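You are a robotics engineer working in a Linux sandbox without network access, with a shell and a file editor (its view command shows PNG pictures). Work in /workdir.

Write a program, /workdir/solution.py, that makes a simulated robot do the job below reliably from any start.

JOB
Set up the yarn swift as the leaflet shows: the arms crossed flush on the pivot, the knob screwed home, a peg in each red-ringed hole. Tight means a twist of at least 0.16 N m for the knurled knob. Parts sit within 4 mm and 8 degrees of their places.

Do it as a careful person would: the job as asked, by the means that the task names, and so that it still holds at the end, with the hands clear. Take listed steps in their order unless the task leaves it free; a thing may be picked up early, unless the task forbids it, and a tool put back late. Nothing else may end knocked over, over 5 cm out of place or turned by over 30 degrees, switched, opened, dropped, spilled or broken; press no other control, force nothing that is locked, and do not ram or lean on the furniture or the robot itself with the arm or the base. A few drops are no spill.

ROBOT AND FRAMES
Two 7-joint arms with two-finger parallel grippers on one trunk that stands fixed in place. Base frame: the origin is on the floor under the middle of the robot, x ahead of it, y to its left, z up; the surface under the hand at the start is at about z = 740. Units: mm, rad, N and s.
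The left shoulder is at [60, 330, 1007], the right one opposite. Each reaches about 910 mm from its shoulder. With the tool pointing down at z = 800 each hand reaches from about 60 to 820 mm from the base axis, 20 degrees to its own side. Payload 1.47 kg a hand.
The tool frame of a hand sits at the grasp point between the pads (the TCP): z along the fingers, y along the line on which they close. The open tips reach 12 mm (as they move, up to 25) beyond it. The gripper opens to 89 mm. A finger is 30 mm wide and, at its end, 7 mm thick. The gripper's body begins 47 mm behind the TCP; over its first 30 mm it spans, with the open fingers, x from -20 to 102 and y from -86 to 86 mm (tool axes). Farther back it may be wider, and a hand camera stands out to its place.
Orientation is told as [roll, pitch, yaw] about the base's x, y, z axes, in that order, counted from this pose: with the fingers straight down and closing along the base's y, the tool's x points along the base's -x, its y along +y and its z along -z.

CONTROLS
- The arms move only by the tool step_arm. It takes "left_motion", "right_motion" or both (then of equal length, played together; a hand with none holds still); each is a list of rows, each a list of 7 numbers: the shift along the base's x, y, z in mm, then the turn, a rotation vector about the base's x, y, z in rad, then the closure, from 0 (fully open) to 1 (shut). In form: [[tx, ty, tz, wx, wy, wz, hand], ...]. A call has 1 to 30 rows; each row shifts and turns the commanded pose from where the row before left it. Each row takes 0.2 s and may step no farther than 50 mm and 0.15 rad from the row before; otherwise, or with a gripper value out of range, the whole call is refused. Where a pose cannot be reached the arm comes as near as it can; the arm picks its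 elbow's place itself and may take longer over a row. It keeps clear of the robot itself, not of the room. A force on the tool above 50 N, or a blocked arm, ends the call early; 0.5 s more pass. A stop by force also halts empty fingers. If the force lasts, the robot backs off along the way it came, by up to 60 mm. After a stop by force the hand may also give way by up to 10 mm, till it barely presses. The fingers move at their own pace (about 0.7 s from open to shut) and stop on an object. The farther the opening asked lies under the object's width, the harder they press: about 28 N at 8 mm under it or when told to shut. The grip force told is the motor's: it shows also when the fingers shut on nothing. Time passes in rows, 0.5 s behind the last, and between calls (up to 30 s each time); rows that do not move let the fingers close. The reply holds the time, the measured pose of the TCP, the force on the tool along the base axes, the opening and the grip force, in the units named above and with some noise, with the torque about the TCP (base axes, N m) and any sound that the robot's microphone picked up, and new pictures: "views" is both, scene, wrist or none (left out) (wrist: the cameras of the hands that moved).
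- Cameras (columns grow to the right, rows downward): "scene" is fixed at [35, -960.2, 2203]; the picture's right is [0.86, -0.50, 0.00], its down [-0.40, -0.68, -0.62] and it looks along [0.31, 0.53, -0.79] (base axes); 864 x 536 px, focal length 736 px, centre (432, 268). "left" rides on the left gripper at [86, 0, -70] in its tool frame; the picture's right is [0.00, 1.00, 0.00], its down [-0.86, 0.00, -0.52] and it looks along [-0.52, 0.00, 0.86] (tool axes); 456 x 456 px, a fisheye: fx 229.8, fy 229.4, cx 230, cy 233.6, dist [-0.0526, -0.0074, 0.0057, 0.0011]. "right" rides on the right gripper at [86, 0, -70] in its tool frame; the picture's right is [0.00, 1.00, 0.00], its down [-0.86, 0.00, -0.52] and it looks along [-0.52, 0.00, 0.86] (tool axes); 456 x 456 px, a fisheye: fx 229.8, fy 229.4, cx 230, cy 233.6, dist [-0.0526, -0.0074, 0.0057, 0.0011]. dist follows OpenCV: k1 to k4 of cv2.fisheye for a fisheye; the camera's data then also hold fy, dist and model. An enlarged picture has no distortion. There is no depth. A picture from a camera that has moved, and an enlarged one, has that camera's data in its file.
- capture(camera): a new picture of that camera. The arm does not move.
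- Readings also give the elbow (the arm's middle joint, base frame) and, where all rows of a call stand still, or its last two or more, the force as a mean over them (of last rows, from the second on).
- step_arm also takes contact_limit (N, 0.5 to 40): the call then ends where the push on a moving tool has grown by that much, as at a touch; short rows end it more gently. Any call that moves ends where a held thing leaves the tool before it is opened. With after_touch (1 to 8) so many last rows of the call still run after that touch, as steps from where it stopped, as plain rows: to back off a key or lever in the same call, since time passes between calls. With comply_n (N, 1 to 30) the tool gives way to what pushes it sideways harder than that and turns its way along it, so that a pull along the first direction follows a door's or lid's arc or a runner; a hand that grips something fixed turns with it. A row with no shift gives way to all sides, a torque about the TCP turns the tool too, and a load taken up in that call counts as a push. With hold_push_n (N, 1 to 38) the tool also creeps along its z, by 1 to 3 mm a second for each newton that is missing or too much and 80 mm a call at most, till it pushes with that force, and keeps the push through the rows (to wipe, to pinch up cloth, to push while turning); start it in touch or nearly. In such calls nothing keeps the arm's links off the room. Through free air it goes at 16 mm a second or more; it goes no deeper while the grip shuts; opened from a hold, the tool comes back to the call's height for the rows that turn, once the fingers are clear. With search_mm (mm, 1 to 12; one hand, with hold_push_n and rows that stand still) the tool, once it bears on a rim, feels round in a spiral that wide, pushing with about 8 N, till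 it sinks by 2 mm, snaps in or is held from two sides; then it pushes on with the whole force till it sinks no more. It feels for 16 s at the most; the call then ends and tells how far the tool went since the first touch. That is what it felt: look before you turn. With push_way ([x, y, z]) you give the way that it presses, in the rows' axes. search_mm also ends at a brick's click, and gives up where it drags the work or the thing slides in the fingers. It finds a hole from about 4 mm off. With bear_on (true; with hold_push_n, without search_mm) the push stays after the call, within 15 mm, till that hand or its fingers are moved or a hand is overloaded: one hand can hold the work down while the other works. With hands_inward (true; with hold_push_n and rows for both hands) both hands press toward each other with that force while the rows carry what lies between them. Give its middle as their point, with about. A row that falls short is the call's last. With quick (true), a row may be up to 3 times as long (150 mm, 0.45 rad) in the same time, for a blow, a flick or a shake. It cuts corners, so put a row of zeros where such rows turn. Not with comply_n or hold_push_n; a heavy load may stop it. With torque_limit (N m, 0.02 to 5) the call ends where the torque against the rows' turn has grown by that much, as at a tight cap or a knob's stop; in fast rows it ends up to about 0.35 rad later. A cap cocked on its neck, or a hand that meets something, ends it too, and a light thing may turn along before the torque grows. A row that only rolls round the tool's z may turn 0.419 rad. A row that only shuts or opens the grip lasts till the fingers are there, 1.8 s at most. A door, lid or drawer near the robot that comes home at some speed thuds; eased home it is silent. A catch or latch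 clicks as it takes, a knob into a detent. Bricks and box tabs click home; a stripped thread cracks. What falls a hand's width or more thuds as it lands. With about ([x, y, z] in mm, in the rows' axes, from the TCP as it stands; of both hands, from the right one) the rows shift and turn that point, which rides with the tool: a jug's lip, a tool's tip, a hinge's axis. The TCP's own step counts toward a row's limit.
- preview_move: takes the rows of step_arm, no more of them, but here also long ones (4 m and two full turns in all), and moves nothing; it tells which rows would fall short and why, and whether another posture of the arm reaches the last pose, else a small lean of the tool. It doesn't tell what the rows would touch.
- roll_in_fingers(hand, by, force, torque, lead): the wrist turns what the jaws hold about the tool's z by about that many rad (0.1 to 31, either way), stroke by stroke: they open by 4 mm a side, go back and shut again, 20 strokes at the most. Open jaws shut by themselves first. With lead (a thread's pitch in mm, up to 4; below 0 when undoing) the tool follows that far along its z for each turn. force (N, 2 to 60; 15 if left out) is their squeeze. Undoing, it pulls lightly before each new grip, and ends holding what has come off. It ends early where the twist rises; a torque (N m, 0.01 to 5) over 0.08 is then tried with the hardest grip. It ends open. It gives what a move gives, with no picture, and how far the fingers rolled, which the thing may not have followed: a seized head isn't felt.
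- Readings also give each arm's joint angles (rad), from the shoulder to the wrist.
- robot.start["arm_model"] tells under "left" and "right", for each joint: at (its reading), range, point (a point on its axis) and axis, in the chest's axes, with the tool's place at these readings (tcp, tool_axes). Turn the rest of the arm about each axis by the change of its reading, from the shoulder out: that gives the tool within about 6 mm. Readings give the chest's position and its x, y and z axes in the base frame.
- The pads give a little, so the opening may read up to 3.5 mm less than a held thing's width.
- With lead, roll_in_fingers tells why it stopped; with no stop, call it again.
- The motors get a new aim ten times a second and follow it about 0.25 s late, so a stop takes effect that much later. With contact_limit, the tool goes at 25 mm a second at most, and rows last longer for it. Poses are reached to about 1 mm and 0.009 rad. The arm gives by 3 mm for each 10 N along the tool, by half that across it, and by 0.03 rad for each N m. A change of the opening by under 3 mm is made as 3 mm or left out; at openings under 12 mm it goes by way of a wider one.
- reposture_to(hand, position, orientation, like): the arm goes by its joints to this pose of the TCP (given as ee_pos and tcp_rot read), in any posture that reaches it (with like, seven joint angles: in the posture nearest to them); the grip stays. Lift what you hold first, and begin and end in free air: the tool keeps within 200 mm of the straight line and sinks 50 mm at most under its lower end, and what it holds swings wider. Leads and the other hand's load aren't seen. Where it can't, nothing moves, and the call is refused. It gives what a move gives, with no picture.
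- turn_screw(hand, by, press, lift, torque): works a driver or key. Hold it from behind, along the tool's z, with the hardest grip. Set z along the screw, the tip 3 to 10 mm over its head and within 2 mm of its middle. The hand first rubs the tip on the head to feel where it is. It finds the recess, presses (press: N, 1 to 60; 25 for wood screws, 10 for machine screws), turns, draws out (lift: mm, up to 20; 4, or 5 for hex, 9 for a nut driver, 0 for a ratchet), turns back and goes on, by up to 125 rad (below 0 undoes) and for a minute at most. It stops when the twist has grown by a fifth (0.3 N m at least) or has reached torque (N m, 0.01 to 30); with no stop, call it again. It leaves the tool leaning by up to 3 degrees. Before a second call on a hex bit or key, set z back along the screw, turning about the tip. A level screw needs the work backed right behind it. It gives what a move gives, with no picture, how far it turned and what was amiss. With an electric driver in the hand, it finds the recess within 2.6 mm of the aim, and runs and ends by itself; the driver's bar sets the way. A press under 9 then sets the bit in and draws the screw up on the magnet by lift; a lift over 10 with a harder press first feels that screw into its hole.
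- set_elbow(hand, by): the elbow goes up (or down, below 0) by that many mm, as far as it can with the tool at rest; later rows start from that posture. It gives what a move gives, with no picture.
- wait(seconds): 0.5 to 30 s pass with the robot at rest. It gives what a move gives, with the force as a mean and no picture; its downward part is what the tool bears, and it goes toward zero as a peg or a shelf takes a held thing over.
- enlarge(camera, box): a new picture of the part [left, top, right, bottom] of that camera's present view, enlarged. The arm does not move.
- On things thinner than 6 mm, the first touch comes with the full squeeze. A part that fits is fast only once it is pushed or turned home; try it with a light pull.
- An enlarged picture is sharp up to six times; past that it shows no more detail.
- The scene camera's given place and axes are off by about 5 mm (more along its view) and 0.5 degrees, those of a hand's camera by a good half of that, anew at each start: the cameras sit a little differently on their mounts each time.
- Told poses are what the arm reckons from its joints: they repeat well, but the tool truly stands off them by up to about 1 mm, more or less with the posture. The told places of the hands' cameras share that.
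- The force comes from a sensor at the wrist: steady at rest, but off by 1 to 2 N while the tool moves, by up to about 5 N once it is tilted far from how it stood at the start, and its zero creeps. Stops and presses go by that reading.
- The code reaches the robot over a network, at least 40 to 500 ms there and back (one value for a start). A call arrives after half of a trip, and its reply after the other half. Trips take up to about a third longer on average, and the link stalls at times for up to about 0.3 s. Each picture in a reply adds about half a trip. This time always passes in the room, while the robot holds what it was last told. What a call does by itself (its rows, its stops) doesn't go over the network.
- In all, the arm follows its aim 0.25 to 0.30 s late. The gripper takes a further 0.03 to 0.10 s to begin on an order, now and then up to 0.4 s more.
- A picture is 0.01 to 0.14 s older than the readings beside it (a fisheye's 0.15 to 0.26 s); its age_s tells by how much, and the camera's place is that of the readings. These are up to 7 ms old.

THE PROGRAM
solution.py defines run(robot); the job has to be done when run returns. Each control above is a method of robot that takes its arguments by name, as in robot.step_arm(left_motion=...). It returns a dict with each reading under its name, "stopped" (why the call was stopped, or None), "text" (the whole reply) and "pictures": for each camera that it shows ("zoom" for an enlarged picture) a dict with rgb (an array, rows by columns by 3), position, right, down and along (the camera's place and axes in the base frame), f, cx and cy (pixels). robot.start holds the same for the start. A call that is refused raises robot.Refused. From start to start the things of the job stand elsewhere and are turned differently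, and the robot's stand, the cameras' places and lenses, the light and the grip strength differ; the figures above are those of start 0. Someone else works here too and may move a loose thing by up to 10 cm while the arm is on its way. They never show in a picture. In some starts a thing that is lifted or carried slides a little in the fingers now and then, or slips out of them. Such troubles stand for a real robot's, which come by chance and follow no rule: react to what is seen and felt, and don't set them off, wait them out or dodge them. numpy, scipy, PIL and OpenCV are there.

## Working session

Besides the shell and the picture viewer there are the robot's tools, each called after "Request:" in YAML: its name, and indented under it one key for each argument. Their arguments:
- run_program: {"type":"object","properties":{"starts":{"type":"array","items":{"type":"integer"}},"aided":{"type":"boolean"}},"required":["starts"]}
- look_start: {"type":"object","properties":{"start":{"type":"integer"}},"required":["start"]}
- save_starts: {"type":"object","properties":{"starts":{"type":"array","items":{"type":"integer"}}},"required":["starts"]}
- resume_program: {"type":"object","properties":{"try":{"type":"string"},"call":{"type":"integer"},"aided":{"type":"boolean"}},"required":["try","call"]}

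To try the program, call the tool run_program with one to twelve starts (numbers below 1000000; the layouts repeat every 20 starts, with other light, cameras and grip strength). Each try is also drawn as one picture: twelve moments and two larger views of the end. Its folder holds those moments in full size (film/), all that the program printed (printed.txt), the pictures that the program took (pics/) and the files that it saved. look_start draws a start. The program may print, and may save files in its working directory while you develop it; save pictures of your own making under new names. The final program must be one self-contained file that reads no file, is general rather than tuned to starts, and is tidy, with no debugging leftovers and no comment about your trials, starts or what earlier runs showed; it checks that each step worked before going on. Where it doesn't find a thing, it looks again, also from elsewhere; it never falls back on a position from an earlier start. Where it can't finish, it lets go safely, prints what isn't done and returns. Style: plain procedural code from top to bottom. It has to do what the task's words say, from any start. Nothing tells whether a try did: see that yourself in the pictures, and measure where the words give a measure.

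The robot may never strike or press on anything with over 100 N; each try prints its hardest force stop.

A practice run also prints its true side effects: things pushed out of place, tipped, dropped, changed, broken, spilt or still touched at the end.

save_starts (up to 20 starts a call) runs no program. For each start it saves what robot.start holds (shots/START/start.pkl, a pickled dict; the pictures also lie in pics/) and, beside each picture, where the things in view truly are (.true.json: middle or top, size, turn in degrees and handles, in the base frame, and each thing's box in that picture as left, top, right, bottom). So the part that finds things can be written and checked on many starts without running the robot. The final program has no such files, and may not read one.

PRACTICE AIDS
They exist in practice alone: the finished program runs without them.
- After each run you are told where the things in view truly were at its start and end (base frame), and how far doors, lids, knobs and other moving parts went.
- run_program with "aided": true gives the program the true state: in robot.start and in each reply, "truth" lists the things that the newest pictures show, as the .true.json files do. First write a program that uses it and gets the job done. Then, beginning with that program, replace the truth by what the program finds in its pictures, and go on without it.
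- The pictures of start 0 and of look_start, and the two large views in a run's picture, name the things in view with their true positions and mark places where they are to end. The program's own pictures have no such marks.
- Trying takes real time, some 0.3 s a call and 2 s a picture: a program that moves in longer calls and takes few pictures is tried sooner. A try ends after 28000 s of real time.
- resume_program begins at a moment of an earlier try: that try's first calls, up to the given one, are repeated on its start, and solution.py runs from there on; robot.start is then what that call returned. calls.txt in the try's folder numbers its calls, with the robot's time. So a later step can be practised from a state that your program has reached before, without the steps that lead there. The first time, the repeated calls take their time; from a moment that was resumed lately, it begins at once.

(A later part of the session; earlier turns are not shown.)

```bash
cd /workdir; ls dev dev/src; wc -l dev/src/*.py
```

```text
dev:
all.py
ba.py
ba2.py
ba3.py
build.sh
c1.py
c2.py
data.py
drops.py
e1.py
e2.py
e3.py
e4.py
e5.py
e6.py
ed.py
ends.py
gp.py
lg.sh
lib0.py
m.png
m1.png
meas.py
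mg.png
mk.png
mock.py
mont.py
ov.py
rdrops.py
scenes0.png
scenes1.png
scenes2.png
scenes3.png
scenes4.png
show.py
snaps.pkl
spy.py
src
src_v1
src_v2
sum.sh
t.py
t2.py
t3.py
t4.py
t5.py
tb.py
tb2.py
tf.py
tfit.py
tk.py
tp.py
tpeg.py
tr.py
ts.py
tv.py
ty.py
where.py
x1.py
x2.py
xrel.py
z.py

dev/src:
10_robot.py
20_parts.py
30_fit.py
35_find.py
40_plan.py
50_look.py
60_job.py
  291 dev/src/10_robot.py
  131 dev/src/20_parts.py
   81 dev/src/30_fit.py
  132 dev/src/35_find.py
  383 dev/src/40_plan.py
  308 dev/src/50_look.py
  528 dev/src/60_job.py
 1854 total
```

```bash
cd /workdir/dev; cat src/10_robot.py src/20_parts.py
```

```text
"""Assemble the yarn swift: dark arm, pale arm, knob, then a peg in each ringed hole."""
import itertools

import cv2
import numpy as np
from scipy.ndimage import gaussian_filter1d
from scipy.optimize import least_squares
from scipy.spatial.transform import Rotation

HANDS = ('left', 'right')
UP = np.array([0.0, 0.0, 1.0])
TABLE = 740.0

# The robot (mm, rad).
TOOL_DOWN = np.diag([-1.0, 1.0, -1.0])
FULL_OPEN = 88.9
WRIST_BEHIND, WRIST_ASIDE, WRIST_REACH = 246.6, 76.3, 638.0
TWIST_RANGE = 2.6

state = {}


class Trouble(Exception):
    """A step did not work out."""


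# ---------------------------------------------------------------- geometry

def frame(position=(0, 0, 0), axes=np.eye(3)):
    pose = np.eye(4)
    pose[:3, :3], pose[:3, 3] = axes, position
    return pose


def turn(vector):
    return cv2.Rodrigues(np.array(vector, float))[0]


def turn_vector(axes):
    return Rotation.from_matrix(axes).as_rotvec()


def unit(vector):
    return vector / (np.linalg.norm(vector, axis=-1, keepdims=True) + 1e-12)


def heading(angle):
    return np.array([np.cos(angle), np.sin(angle), 0.0])


def bearing(vector):
    return np.arctan2(vector[1], vector[0])


def wrap(angle, period=2 * np.pi):
    return (angle + period / 2) % period - period / 2


def to_world(pose, points):
    return np.asarray(points) @ pose[:3, :3].T + pose[:3, 3]


def to_local(pose, points):
    return (np.asarray(points) - pose[:3, 3]) @ pose[:3, :3]


def shifted(pose, shift):
    return frame(pose[:3, 3] + shift, pose[:3, :3])


def spun(pose, angle):
    """The pose turned about its own z."""
    return pose @ frame(axes=turn(UP * angle))


def circled(pose, middle, angle):
    """The pose turned about the vertical through a point."""
    return frame(middle + turn(UP * angle) @ (pose[:3, 3] - middle), turn(UP * angle) @ pose[:3, :3])


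def at_height(pose, height):
    return frame([*pose[:2, 3], height], pose[:3, :3])


def apart(one, other):
    """Level distance between two poses."""
    return np.linalg.norm(one[:2, 3] - other[:2, 3])


def swing_between(start, end):
    """The shortest turn that takes one unit vector to another, as a rotation vector."""
    cross = np.cross(start, end)
    return unit(cross) * np.arctan2(np.linalg.norm(cross), start @ end)


def righted(pose, share):
    """A tool pose with this share of its slant taken out."""
    return frame(pose[:3, 3], turn(share * swing_between(pose[:3, 2], -UP)) @ pose[:3, :3])


def tool_axes(facing, lean=0.0):
    """Fingers down, the camera on the side `facing`; a lean raises the camera."""
    return turn(UP * (facing + np.pi)) @ TOOL_DOWN @ turn([0, lean, 0])


# ---------------------------------------------------------------- the arms

def wrist_line(hand, pose):
    """From the shoulder to where the tool's axis passes the wrist."""
    return pose[:3, 3] - WRIST_BEHIND * pose[:3, 2] - state['shoulder'][hand]


def swing_and_twist(hand, pose):
    """The tool's tilt from straight down, and the camera's side counted from straight outward."""
    swing = swing_between(-UP, pose[:3, 2])
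    facing = bearing(turn(-swing) @ pose[:3, 0])
    return swing, wrap(facing - bearing(wrist_line(hand, pose)))


def reach_margin(hand, pose):
    """How far (roughly in mm) a tool pose lies inside what the arm does in its plain posture."""
    line, along = wrist_line(hand, pose), pose[:3, 2]
    stretch = np.linalg.norm(line - WRIST_ASIDE * unit(line - (line @ along) * along))
    level = np.linalg.norm(line[:2])
    twist = swing_and_twist(hand, pose)[1]
    forearm = np.arctan2(line[2], level - WRIST_ASIDE) - np.arccos(min(stretch / 650, 1.0)) - 0.22
    forearm = np.cos(forearm) * heading(bearing(line)) + np.sin(forearm) * UP
    wrist_bend = np.arccos(np.clip(forearm @ along, -1, 1))
    off_trunk = np.linalg.norm((line + state['shoulder'][hand])[:2])
    return min(WRIST_REACH - stretch, level - 230, off_trunk - 190, 200 * (TWIST_RANGE - abs(twist)),
               200 * (wrist_bend - 0.3))


def poses_between(hand, start, goal, count, start_twist=None):
    """Poses on the straight way to the goal; the wrist turns through the middle of its range."""
    (swing0, twist0), (swing1, twist1) = swing_and_twist(hand, start), swing_and_twist(hand, goal)
    facing0 = bearing(wrist_line(hand, start)) + (twist0 if start_twist is None else start_twist)
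    facing1 = bearing(wrist_line(hand, goal)) + twist1
    return [frame(start[:3, 3] + share * (goal[:3, 3] - start[:3, 3]),
                  turn(swing0 + share * (swing1 - swing0))
                  @ tool_axes(facing0 + share * (facing1 - facing0)))
            for share in np.linspace(0, 1, count + 1)[1:]]


def read(hand, what):
    return np.array(state['reading'][f'{hand}_{what}'], float)


def tool_pose(hand):
    axes = Rotation.from_euler('xyz', read(hand, 'tcp_rot')).as_matrix() @ TOOL_DOWN
    return frame(read(hand, 'ee_pos'), axes)


def wrist_twist(hand):
    """The twist of the present aim, on the side where the last joint really stands."""
    joint = read(hand, 'joint angles')[6] * (1 if hand == 'left' else -1)
    return joint + wrap(swing_and_twist(hand, state['aim'][hand])[1] - joint)


def play(hand, poses, **options):
    """Lead one hand through the poses, a row each. Tells why it stopped, or None."""
    closure = float(np.clip(1 - state['width'][hand] / FULL_OPEN, 0, 1))
    for first in range(0, len(poses), 30):
        rows, last = [], state['aim'][hand]
        for pose in poses[first:first + 30]:
            step = [*(pose[:3, 3] - last[:3, 3]), *turn_vector(pose[:3, :3] @ last[:3, :3].T)]
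            rows.append([round(float(value), 6) + 0.0 for value in step] + [closure])
            last = pose
        reply = state['reading'] = state['robot'].step_arm(**{hand + '_motion': rows}, **options)
        stop = reply['stopped'] or ('out of reach' if 'out of reach' in reply['text'] else None)
        state['aim'][hand] = tool_pose(hand) if stop else last
        if stop:
            return stop
    return None


def move(hand, *goals, step=35.0, rest=1, **options):
    """Go in straight lines through the tool poses, standing still for `rest` rows at each."""
    start, twist, poses = state['aim'][hand], wrist_twist(hand), []
    for goal in goals:
        way = [start] + poses_between(hand, start, goal, 4, twist)
        angle = max(np.linalg.norm(turn_vector(b[:3, :3] @ a[:3, :3].T)) for a, b in zip(way, way[1:]))
        count = int(np.ceil(max(np.linalg.norm(goal[:3, 3] - start[:3, 3]) / step, 4 * angle / 0.13) - 1e-3))
        if count:
            poses += poses_between(hand, start, goal, count, twist) + [goal] * rest
            start, twist = goal, None
    return play(hand, poses, **options)


def set_fingers(hand, width):
    state['width'][hand] = width
    play(hand, [state['aim'][hand]] * 3)
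    return float(read(hand, 'width'))


def finger_reach(width):
    """How far the finger tips stand beyond the TCP at this opening."""
    return np.sqrt(55.0 ** 2 - (width / 2 - 9.0) ** 2) - 30.0


def level_elbow(hand):
    if abs(read(hand, 'joint angles')[2]) > 0.45:
        state['reading'] = state['robot'].set_elbow(hand=hand, by=200)
        state['aim'][hand] = tool_pose(hand)


def high_pose(hand, azimuth, radius, lean=0.0):
    """A pose high above the table, at a bearing and distance from the shoulder."""
    place = state['shoulder'][hand] + radius * heading(azimuth)
    return frame([place[0], place[1], TABLE + 320], tool_axes(azimuth, lean))


def park_pose(hand):
    return high_pose(hand, 1.0 if hand == 'left' else -1.0, 340)


# ---------------------------------------------------------------- pictures

def camera_pose(picture):
    axes = np.column_stack([picture['right'], picture['down'], picture['along']])
    return frame(picture['position'], Rotation.from_matrix(axes).as_matrix())


def make_view(picture, hand):
    """A picture with its camera's pose, reckoned from the tool's so that pictures and moves agree."""
    view = {key: picture.get(key) for key in ('f', 'fy', 'cx', 'cy', 'dist')}
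    told = tool_pose(hand) @ state['mount'][hand]
    view.update(rgb=np.asarray(picture['rgb'], np.float32), told=told, pose=told @ state['camera error'][hand],
                tool=tool_pose(hand), width=float(read(hand, 'width')), held=state['held'].get(hand))
    return view


def project(view, points):
    """Pixel places of points of the base frame."""
    x, y, z = np.moveaxis(to_local(view['pose'], points), -1, 0)
    if view['dist'] is None:
        scale = 1 / np.maximum(z, 1e-3)
    else:
        radius = np.hypot(x, y) + 1e-9
        angle = np.minimum(np.arctan2(radius, z), 1.5)
        scale = angle * np.polyval([*view['dist'][::-1], 1.0], angle ** 2) / radius
    return np.stack([view['f'] * x * scale + view['cx'],
                     (view['fy'] or view['f']) * y * scale + view['cy']], -1)


def in_picture(view, pixels, margin):
    size = np.array(view['rgb'].shape[1::-1])
    seen = ((pixels > margin) & (pixels < size - 1 - margin)).all(-1)
    if view['dist'] is not None:
        seen &= np.linalg.norm(pixels - [view['cx'], view['cy']], axis=-1) < 1.02 * view['f']
    return seen


def sample(image, pixels):
    return cv2.remap(image, pixels.astype(np.float32), None, cv2.INTER_LINEAR, borderMode=cv2.BORDER_REPLICATE)


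def capture(hand):
    return make_view(state['robot'].capture(camera=hand)['pictures'][hand], hand)


def close_up(hand, points):
    """An enlarged picture of the hand's camera that takes in these points."""
    lens = dict(state['lens'][hand], pose=tool_pose(hand) @ state['mount'][hand] @ state['camera error'][hand])
    size = np.array(lens['rgb'].shape[1::-1])
    pixels = np.clip(project(lens, points), 0.13 * size, 0.87 * size)
    half = max(np.ptp(pixels, axis=0).max() / 2 + 4, size.min() / 12)
    half = min(half, 0.26 * size.min())
    middle = np.clip((pixels.min(0) + pixels.max(0)) / 2, half + 0.08 * size, 0.92 * size - half)
    box = [int(value) for value in (*(middle - half), *(middle + half))]
    return make_view(state['robot'].enlarge(camera=hand, box=box)['pictures']['zoom'], hand)


def connect(robot):
    """Take over the robot's readings, shoulders and cameras as they are at the start."""
    start = robot.start
    chest = frame(start['chest position'], np.array(start['chest axes']).T)
    state.clear()
    state.update({
        'robot': robot, 'reading': start, 'busy': None,            # the last reply; the hand that is not parked
        'aim': {}, 'width': {}, 'held': {}, 'shoulder': {},        # for each hand
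        'mount': {}, 'lens': {}, 'calibrated': set(), 'camera error': dict.fromkeys(HANDS, np.eye(4)),
        'swift': frame(-UP * TABLE), 'mounted': [('base', np.eye(4))], 'rings': {}, 'tight': False,
        'loose': [], 'scenery': [], 'field': None, 'disturbed': False, 'false leads': [],
        'wanted': 'dark arm', 'tried': []})
    for hand in HANDS:
        picture = start['pictures'][hand]
        state['aim'][hand], state['width'][hand] = tool_pose(hand), FULL_OPEN
        state['shoulder'][hand] = to_world(chest, start['arm_model'][hand]['point'][1])
        state['mount'][hand] = np.linalg.inv(tool_pose(hand)) @ camera_pose(picture)
        state['lens'][hand] = make_view(picture, hand)


# ---------------------------------------------------------------- the parts

# Each part's frame has its origin in the middle of its underside (a peg's: at its tip), z up.
ARM_LENGTH, ARM_WIDTH, ARM_HEIGHT, NOTCH = 360.0, 32.0, 18.0, 33.0
PEG_HOLES, PEG_HOLE, PIVOT_HOLE, RING = (85.0, 122.0, 159.0), 10.5, 9.5, (12.6, 19.0)
BASE_RADIUS, HUB_TOP, THREAD_FOOT, THREAD_START, STUD_TOP, PITCH = 81.9, 50.0, 68.5, 76.0, 82.0, 1.25
KNOB_HEIGHT, PEG_LENGTH, PEG_SHAFT, PEG_TIP, HOLDER_FLOOR = 23.0, 106.0, 16.0, 13.0, 7.0
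LEAFLET_WIDTH, LEAFLET_DEPTH, LEAFLET_HEIGHT = 420.0, 193.0, 265.0

# Turned parts: (radius, height) from the bottom up.
PROFILES = {
    'base': [(BASE_RADIUS, 0.7), (BASE_RADIUS, 9), (36, 13), (28, 22), (28, HUB_TOP), (4, HUB_TOP),
             (4, THREAD_FOOT), (4, 80), (3, STUD_TOP)],
    'knob': [(10.8, 0), (10.8, 4), (16.7, 7), (16.7, 20), (14, KNOB_HEIGHT)],
    'peg': [(4, 0), (5, 1.5), (5, PEG_TIP), (8, PEG_TIP), (8, 88), (11, 93), (11, 101), (6, PEG_LENGTH)],
}
ARMS = ('dark arm', 'pale arm')
NOTCH_SIDE = {'dark arm': 1, 'pale arm': -1}

# Where the fingers usually take a part, how wide it is there, and how far they open for it.
GRIP_POINT = {'knob': (0, 0, 13.5), 'peg': (0, 0, 97), **dict.fromkeys(ARMS, (-42, 0, 9))}
GRIP_WIDTH = {'knob': 34.0, 'peg': 22.0, **dict.fromkeys(ARMS, ARM_WIDTH)}
OPENING = {'knob': 47.0, 'peg': 37.0, **dict.fromkeys(ARMS, 48.0)}

# Where the parts go, in the frame of the swift: the base's, turned with the dark arm.
SEATS = {'dark arm': frame(UP * HUB_TOP), 'pale arm': spun(frame(UP * HUB_TOP), np.pi / 2),
         'knob': frame(UP * THREAD_START)}


def lowest(kind, pose):
    """The height of a part's lowest point."""
    if kind in ARMS:
        corners = [(x, y, z) for x in (-180, 180) for y in (-16, 16) for z in (0, ARM_HEIGHT)]
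        return to_world(pose, corners)[:, 2].min()
    return min(pose[2, 3] + height * pose[2, 2] - radius * np.hypot(*pose[2, :2]) for radius, height in PROFILES[kind])


def roll_of(pose):
    """By how many quarter turns an arm lies rolled over."""
    return round(np.arctan2(pose[2, 1], pose[2, 2]) / (np.pi / 2)) % 4


def rolled(pose, quarters):
    """An arm's pose after rolling it on the spot."""
    middle, axes = UP * ARM_HEIGHT / 2, turn([quarters * np.pi / 2, 0, 0])
    result = pose @ frame(middle - axes @ middle, axes)
    return shifted(result, UP * (lowest(ARMS[0], pose) - lowest(ARMS[0], result)))


def circle(middle, radius, count):
    spokes = np.array([heading(angle) for angle in np.arange(count) * 2 * np.pi / count])
    return np.asarray(middle) + radius * spokes, np.cross(UP, spokes)


def segment(start, end, count):
    start, end = np.array(start, float), np.array(end, float)
    shares = (np.arange(count)[:, None] + 0.5) / count
    return start + shares * (end - start), np.tile(unit(end - start), (count, 1))


def turned_edges(profile, eye):
    """The rims of a turned part, and the outlines of its upright stretches as seen from the eye."""
    edges = [circle(UP * height, radius, int(16 + 1.6 * radius)) for radius, height in profile]
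    for (radius, low), (other, high) in zip(profile, profile[1:]):
        if radius == other and np.hypot(*eye[:2]) > 1.5 * radius:
            for side in (-1, 1):
                spoke = radius * heading(bearing(eye) + side * np.arccos(radius / np.hypot(*eye[:2])))
                edges.append(segment(spoke + UP * low, spoke + UP * high, int(2 + (high - low) / 4)))
    return edges


def arm_edges(kind, up):
    """The rims of the face of an arm that looks up: its outline, its notch, its holes and rings."""
    end, side, gap, half = ARM_LENGTH / 2, ARM_WIDTH / 2, NOTCH / 2, ARM_HEIGHT / 2
    notched = half + half * NOTCH_SIDE[kind]
    if abs(up[1]) > 0.7:
        outline = [(end, ARM_HEIGHT - notched), (end, notched), (gap, notched), (gap, half)]
        corners = np.array([(x, np.sign(up[1]) * side, z) for x, z in outline + [(-x, z) for x, z in outline[::-1]]])
        return [segment(a, b, int(8 + np.linalg.norm(a - b) / 5)) for a, b in zip(corners, np.roll(corners, 1, 0))]
    top = half + half * np.sign(up[2])
    middle = half if top == notched else top
    edges = [circle(UP * middle, PIVOT_HOLE / 2, 24)]
    for way in (-1, 1):
        edges += [segment([way * gap, y, top], [way * end, y, top], 40) for y in (-side, side)]
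        edges += [segment([-gap, way * side, middle], [gap, way * side, middle], 8),
                  segment([way * end, -side, top], [way * end, side, top], 8),
                  segment([way * gap, -side, top], [way * gap, side, top], 12)]
    if top:
        edges += [circle([way * hole, 0, top], PEG_HOLE / 2, 16) for way in (-1, 1) for hole in PEG_HOLES]
        edges += [circle([x, 0, top], size / 2, 24) for x in state['rings'].get(kind, ()) for size in RING]
    return edges


def inside(kind, points, slack=0.0):
    """Which points (in the part's frame) lie within the part, grown by the slack."""
    x, y, z = np.moveaxis(points, -1, 0)
    if kind in PROFILES:
        radii, heights = np.array(PROFILES[kind]).T
        return (np.hypot(x, y) < np.interp(z, heights, radii) + slack) & (z > -slack) & (z < heights[-1] + slack)
    notch = (abs(x) < NOTCH / 2 - slack) & ((z - ARM_HEIGHT / 2) * NOTCH_SIDE[kind] > slack)
    return ((abs(x) < ARM_LENGTH / 2 + slack) & (abs(y) < ARM_WIDTH / 2 + slack)
            & (abs(z - ARM_HEIGHT / 2) < ARM_HEIGHT / 2 + slack) & ~notch)


def behind_gripper(view, points):
    """Which points the fingers or the gripper's body hide from a hand's camera."""
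    eye, points = to_local(view['tool'], view['pose'][:3, 3]), to_local(view['tool'], points)
    rays = points - eye
    hidden = rays[..., 0] < -2.4 * rays[..., 2]
    for x in np.linspace(-16, 16, 5):
        share = (x - eye[0]) / np.minimum(rays[..., 0], -1e-6)
        y, z = eye[1] + share * rays[..., 1], eye[2] + share * rays[..., 2]
        out, back = abs(y) - view['width'] / 2, finger_reach(view['width']) + 1.5 - z
        hidden |= (share < 1) & (back > 0) & (out > -1) & (out < 13 + 0.5 * back)
    return hidden


def visible_edges(view, kind, pose, others=()):
    """Points on the part's edges that the camera can see, and the edges' directions there."""
    eye = to_local(pose, view['pose'][:3, 3])
    edges = turned_edges(PROFILES[kind], eye) if kind in PROFILES else arm_edges(kind, pose[2, :3])
    points, tangents = (np.vstack(column) for column in zip(*edges))
    seen = in_picture(view, project(view, to_world(pose, points)), 8) & ~behind_gripper(view, to_world(pose, points))
    points, tangents = points[seen], tangents[seen]
    rays = points[:, None] + unit(eye - points)[:, None] * np.geomspace(0.5, 160, 90)[:, None]
    hidden = inside(kind, rays, -0.1).any(1)
    for other, place in others:
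        hidden |= inside(other, to_local(place, to_world(pose, rays)), 0.7).any(1)
    return points[~hidden], tangents[~hidden]
```

```bash
cd /workdir/dev; cat src/30_fit.py src/35_find.py
```

```text
# ---------------------------------------------------------------- fitting edges

def edge_peaks(view, pixels, normals, reach):
    """Along each normal, the offsets (px) and strengths (0..1) of the clearest colour steps."""
    offsets = np.arange(-reach, reach + 1.0)
    line = pixels[:, None] + offsets[:, None] * normals[:, None]
    aside = normals[:, None, ::-1] * [1, -1]
    colour = np.mean([sample(view['rgb'], line + shift * aside) for shift in np.linspace(-3, 3, 7)], 0)
    slope = gaussian_filter1d(colour, 1.3, axis=1, order=1)
    grey = slope.mean(-1, keepdims=True)
    size = np.linalg.norm(grey + 3 * (slope - grey), axis=-1) / (colour.mean((1, 2))[:, None] + 30)
    before, here, after = size[:, :-2], size[:, 1:-1], size[:, 2:]
    clear = (here > before) & (here >= after) & (here > 0.012) & in_picture(view, line[:, 1:-1], 5)
    places = offsets[1:-1] + 0.5 * (after - before) / np.maximum(2 * here - before - after, 1e-6)
    strengths = clear * here ** 2 / (here ** 2 + 0.03 ** 2)
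    best = np.argsort(-strengths, axis=1)[:, :6]
    return np.take_along_axis(places * clear, best, 1), np.take_along_axis(strengths, best, 1)


def nudged(pose, change, pivot):
    """The pose shifted and turned along its own axes, about a point of its own."""
    axes = turn(change[3:])
    return pose @ frame(change[:3] + pivot - axes @ pivot, axes)


def fit(view, kind, guess, spread, pivot=(0, 0, 0), others=()):
    """Lay a part's edges on a picture. `spread` is how far the guess may be off (mm, rad) along
    the part's axes; `others` are parts that may hide it. Gives the pose and the share of edges met."""
    spread, pivot, change = np.array(spread, float), np.array(pivot, float), np.zeros(6)
    random, share = np.random.default_rng(0), 0.0
    for search in (1.0, 0.4, 0.15, 0, 0):
        pose = nudged(guess, change * spread, pivot)
        points, tangents = visible_edges(view, kind, pose, others)
        if len(points) < 20:
            return pose, 0.0
        pixels = project(view, to_world(pose, points))
        normals = unit(project(view, to_world(pose, points + 0.1 * tangents)) - pixels)[:, ::-1] * [1, -1]
        moved = [project(view, to_world(nudged(guess, (change + 0.01 * step) * spread, pivot), points))
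                 for step in np.eye(6)]
        slopes = ((np.array(moved) - pixels) * normals).sum(-1) / 0.01
        scatter = search * np.median(np.linalg.norm(slopes, axis=0))
        places, strengths = edge_peaks(view, pixels, normals, int(np.clip(3 * scatter, 7, 140)))
        places = places + (change @ slopes)[:, None]
        pixel = np.linalg.norm(to_world(pose, pivot) - view['pose'][:3, 3]) / view['f']
        trust = min(1.0, 60 / len(points)) / (0.5 ** 2 + (0.15 / pixel) ** 2)

        def agreement(changes, width):
            misses = places - (changes @ slopes)[..., None]
            return strengths * np.exp(-0.5 * (misses / width) ** 2)

        def merit(changes, width):
            return agreement(changes, width).max(-1).mean(-1) - 0.004 * (changes ** 2).sum(-1)

        trials, widths = change[None], [1.5, 1.2, 1.0, 1.0]
        if search:
            widths = np.geomspace(max(scatter / 4, 1.5), 1.5, 8)
            trials = change + search * random.normal(size=(1000, 6)) * np.linspace(0.3, 1.6, 1000)[:, None]
            trials = np.vstack([change, trials[np.argsort(-merit(trials, widths[0]))[:24]]])
        for width in widths:
            weights = agreement(trials, width)
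            weights = trust * weights / (weights.sum(-1, keepdims=True) + 0.2)
            normal = np.einsum('tn,in,jn->tij', weights.sum(-1), slopes, slopes) + np.eye(6)
            trials = np.linalg.solve(normal, ((weights * places).sum(-1) @ slopes.T)[..., None])[..., 0]
        change = trials[np.argmax(merit(trials, 1.5))]
        share = float(agreement(change, 1.5).max(-1).mean())
    return nudged(guess, change * spread, pivot), share


def camera_error(views, places, height):
    """How a camera really sits, from its views of one point at a known height; and the worst miss left."""
    rays = [to_local(view['pose'], place) for view, place in zip(views, places)]

    def misses(values):
        error = frame(values[:3], turn(values[3:6]))
        found = np.array([to_world(view['told'] @ error, ray) for view, ray in zip(views, rays)])
        return np.r_[(found - [*values[6:], height]).ravel(), 0.1 * values[:3], 70 * values[3:6]]

    best = least_squares(misses, [0, 0, 0, 0, 0, 0, *places[0][:2]], x_scale='jac')
    return frame(best.x[:3], turn(best.x[3:6])), abs(best.fun[:-6]).max()


# ---------------------------------------------------------------- finding things

CELL = 3.0
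COLOURS = ('wood', 'pale', 'dark', 'red', 'brass', 'light', 'white', 'reddish', 'yellow')


def ramp(values, low, high):
    return np.clip((values - low) / (high - low), 0, 1)


def colour_maps(view):
    """For each pixel, how much it has of each of the COLOURS, judged against the greys in view:
    the pixels that are tinted like the gripper's body at the foot of the picture."""
    if 'colours' not in view:
        logs = np.log(cv2.GaussianBlur(view['rgb'], (0, 0), 0.6) + 8)
        tints = np.dstack([logs[..., 0] - logs[..., 1], logs[..., 1] - logs[..., 2], logs.mean(-1)])
        rows, columns = tints.shape[:2]
        body = np.median(tints[int(0.86 * rows):int(0.96 * rows), int(0.3 * columns):int(0.7 * columns)], (0, 1))
        upper, usual = tints[:2 * rows // 3], body + (-0.04, 0.02, -0.3)
        grey = (abs(upper - usual) < (0.13, 0.13, 0.8)).all(-1) & (upper[..., 2] > 4.0)
        red, yellow, light = np.moveaxis(tints - (np.median(upper[grey], 0) if grey.any() else usual), -1, 0)
        wood = ramp(red + yellow, 0.15, 0.4) * ramp(red, 0.03, 0.12) * ramp(yellow - red, -0.6, -0.3)
        pale = ramp(yellow - red, -0.08, 0.04)
        glare = ramp(cv2.morphologyEx(light, cv2.MORPH_TOPHAT, np.ones((61, 61))), 0.35, 0.6) * (light > 0.3)
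        maps = [wood, wood * pale, wood * (1 - pale), ramp(red - yellow, 0.25, 0.65),
                np.maximum(wood * pale, glare), light / 0.4, np.maximum(light, -0.05) / 0.3 * (1 - wood),
                ramp(red - yellow, 0.0, 0.6), wood * ramp(yellow - red, 0.08, 0.26)]
        view['colours'] = np.dstack(maps).astype(np.float32)
    return view['colours']


def uncovered(view, things, height):
    """A mask of the picture, 0 where it shows the held part or whatever of the things rises above a height."""
    mask = np.ones(view['rgb'].shape[:2], np.float32)
    held = [(view['held']['kind'], view['tool'] @ view['held']['hold'])] if view['held'] else []
    for kind, pose in held + list(things):
        balls = part_balls(kind)
        for middle, radius in zip(to_world(pose, balls[:, :3]), balls[:, 3]):
            if middle[2] + radius > TABLE + height:
                size = view['f'] * (radius + 4) / np.linalg.norm(middle - view['pose'][:3, 3])
                cv2.circle(mask, project(view, middle).round().astype(int).tolist(), int(size) + 1, 0.0, -1)
    return mask


def top_view(views, grid, height, things=(), floor=0.0):
    """The colours on a level grid at this height above the table, merged from the views that see it."""
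    points = np.dstack([grid, np.full(grid.shape[:2], TABLE + height)])
    total, weights = 0.0, 0.0
    for view in views:
        pixels, rays = project(view, points), view['pose'][:3, 3] - points
        seen = in_picture(view, pixels, 2) & ~behind_gripper(view, points)
        weight = ramp(cv2.distanceTransform(seen.astype(np.uint8), cv2.DIST_L2, 3), 1, 25)
        weight = weight * (100 * rays[..., 2] / (rays ** 2).sum(-1)) ** 3
        free = sample(uncovered(view, things, max(floor + 3, height - 25)), pixels)
        total = total + (weight * free)[..., None] * sample(colour_maps(view), pixels)
        weights = weights + weight * (free + 1e-3)
    with np.errstate(invalid='ignore'):
        return (total / weights[..., None]).astype(np.float32)


def ring_pairs(more, more_height, less, less_height, count=12):
    return list(zip(circle(UP * more_height, more, count)[0], circle(UP * less_height, less, count)[0]))


def pattern(kind):
    """What marks a thing: groups of (colour, pairs), where each pair's first point has more of the
    colour than its second; and the turns about the vertical that are to be tried."""
    if kind == 'base':
        return [('wood', ring_pairs(20, HUB_TOP, 62, 10)), ('light', ring_pairs(92, 10, 72, 10, 16))], [0.0]
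    if kind == 'cross':
        arms = [(colour, to_world(seat, pairs)) for arm, seat in state['mounted'] if arm in ARMS
                for colour, pairs in pattern(arm)[0][:2]]
        return pattern('base')[0][1:] * 2 + arms, np.arange(0, np.pi, 0.04)
    if kind == 'knob':
        pairs = ring_pairs(10, KNOB_HEIGHT, 27, KNOB_HEIGHT, 16)
        groups = [('brass', pairs[first:first + 2]) for first in range(0, 16, 2)]
        return groups + [('pale', ring_pairs(14, KNOB_HEIGHT, 30, KNOB_HEIGHT))], [0.0]
    if kind == 'perched knob':
        return [('yellow', ring_pairs(inner, KNOB_HEIGHT, 26, KNOB_HEIGHT)) for inner in (5, 12)], [0.0]
    if kind == 'peg':
        height = PEG_LENGTH - 7
        return [('red', ring_pairs(6, height, 19, height)), ('red', ring_pairs(0, height, 26, height))], [0.0]
    if kind == 'lying peg':
        shaft = [[([x, 0, 11], [x, side * 17, 11]) for x in (25, 42, 59, 76)] for side in (-1, 1)]
        groups = [('red', ring_pairs(5, 11, 20, 11)), ('red', ring_pairs(0, 11, 26, 11))]
        return groups + [('wood', pairs) for pairs in shaft], np.arange(0, 2 * np.pi, 0.07)
    if kind == 'leaflet':
        half, slope = LEAFLET_WIDTH / 2, LEAFLET_DEPTH / LEAFLET_HEIGHT
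        groups = [[([5, y, 0], [-9, y, 0]) for y in np.linspace(10 - half, half - 10, 16)]]
        groups += [[([slope * z + x, way * (half - 5), z], [slope * z + x, way * (half + 9), z])
                    for z in (0, 40, 80) for x in (8, 20)] for way in (-1, 1)]
        return [('white', pairs) for pairs in groups[:1] + groups], np.arange(-1.2, 1.2, 0.03)
    top, end = ARM_HEIGHT, ARM_LENGTH / 2
    groups = [[([way * x, side * 10, top], [way * x, side * 29, top])
               for x in (30, 65, 103, 140, 172) for side in (-1, 1)] for way in (-1, 1)]
    groups.append([([way * (end - 7), y, top], [way * (end + 9), y, top]) for way in (-1, 1) for y in (-7, 7)])
    return [(kind.split()[0], pairs) for pairs in groups], np.arange(0, np.pi, 0.04)


def find(views, kind, middle, reach, count=1, floor=0.0, things=()):
    """The likeliest places of a thing within `reach` of a point, as (score from 0 to 1, pose), best first.
    It rests `floor` above the table; `things` are known already and are not to be taken for it."""
    groups, angles = pattern(kind)
    groups = [(COLOURS.index(colour), np.array(pairs, float)) for colour, pairs in groups]
    points = np.vstack([pairs.reshape(-1, 3) for _, pairs in groups])
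    rim, cells = int(np.hypot(*points.T[:2]).max() / CELL) + 2, (np.ones(2) * reach / CELL).astype(int)
    axes = [middle[axis] + CELL * np.arange(-cells[axis] - rim, cells[axis] + rim + 1) for axis in (0, 1)]
    grid = np.dstack(np.meshgrid(*axes, indexing='ij'))
    tops = {height: np.moveaxis(top_view(views, grid, floor + height, things, floor), -1, 0).copy()
            for height in set(points[:, 2])}

    def probe(colour, point):
        row, column = np.round(point[:2] / CELL).astype(int) + rim
        return tops[point[2]][colour, row:row + 2 * cells[0] + 1, column:column + 2 * cells[1] + 1]

    best, best_angle = np.zeros(2 * cells + 1), np.zeros(2 * cells + 1)
    for angle in angles:
        score = 1.0
        for colour, pairs in groups:
            pairs = np.round(pairs @ turn(UP * angle).T, 6)
            steps = sum(np.nan_to_num(np.clip(probe(colour, more) - probe(colour, less), -1, 1), nan=0.2)
                        for more, less in pairs)
            score = score * np.maximum(steps / len(pairs), 0) ** (1 / len(groups))
        best_angle[score > best], best = angle, np.maximum(best, score)
    grid, found = grid[rim:-rim, rim:-rim], []
    for _ in range(count):
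        cell = np.unravel_index(np.argmax(best), best.shape)
        found.append((float(best[cell]), frame([*grid[cell], TABLE + floor], turn(UP * best_angle[cell]))))
        best[np.linalg.norm(grid - grid[cell], axis=-1) < (200 if kind == 'leaflet' else 30)] = 0
    return found
```

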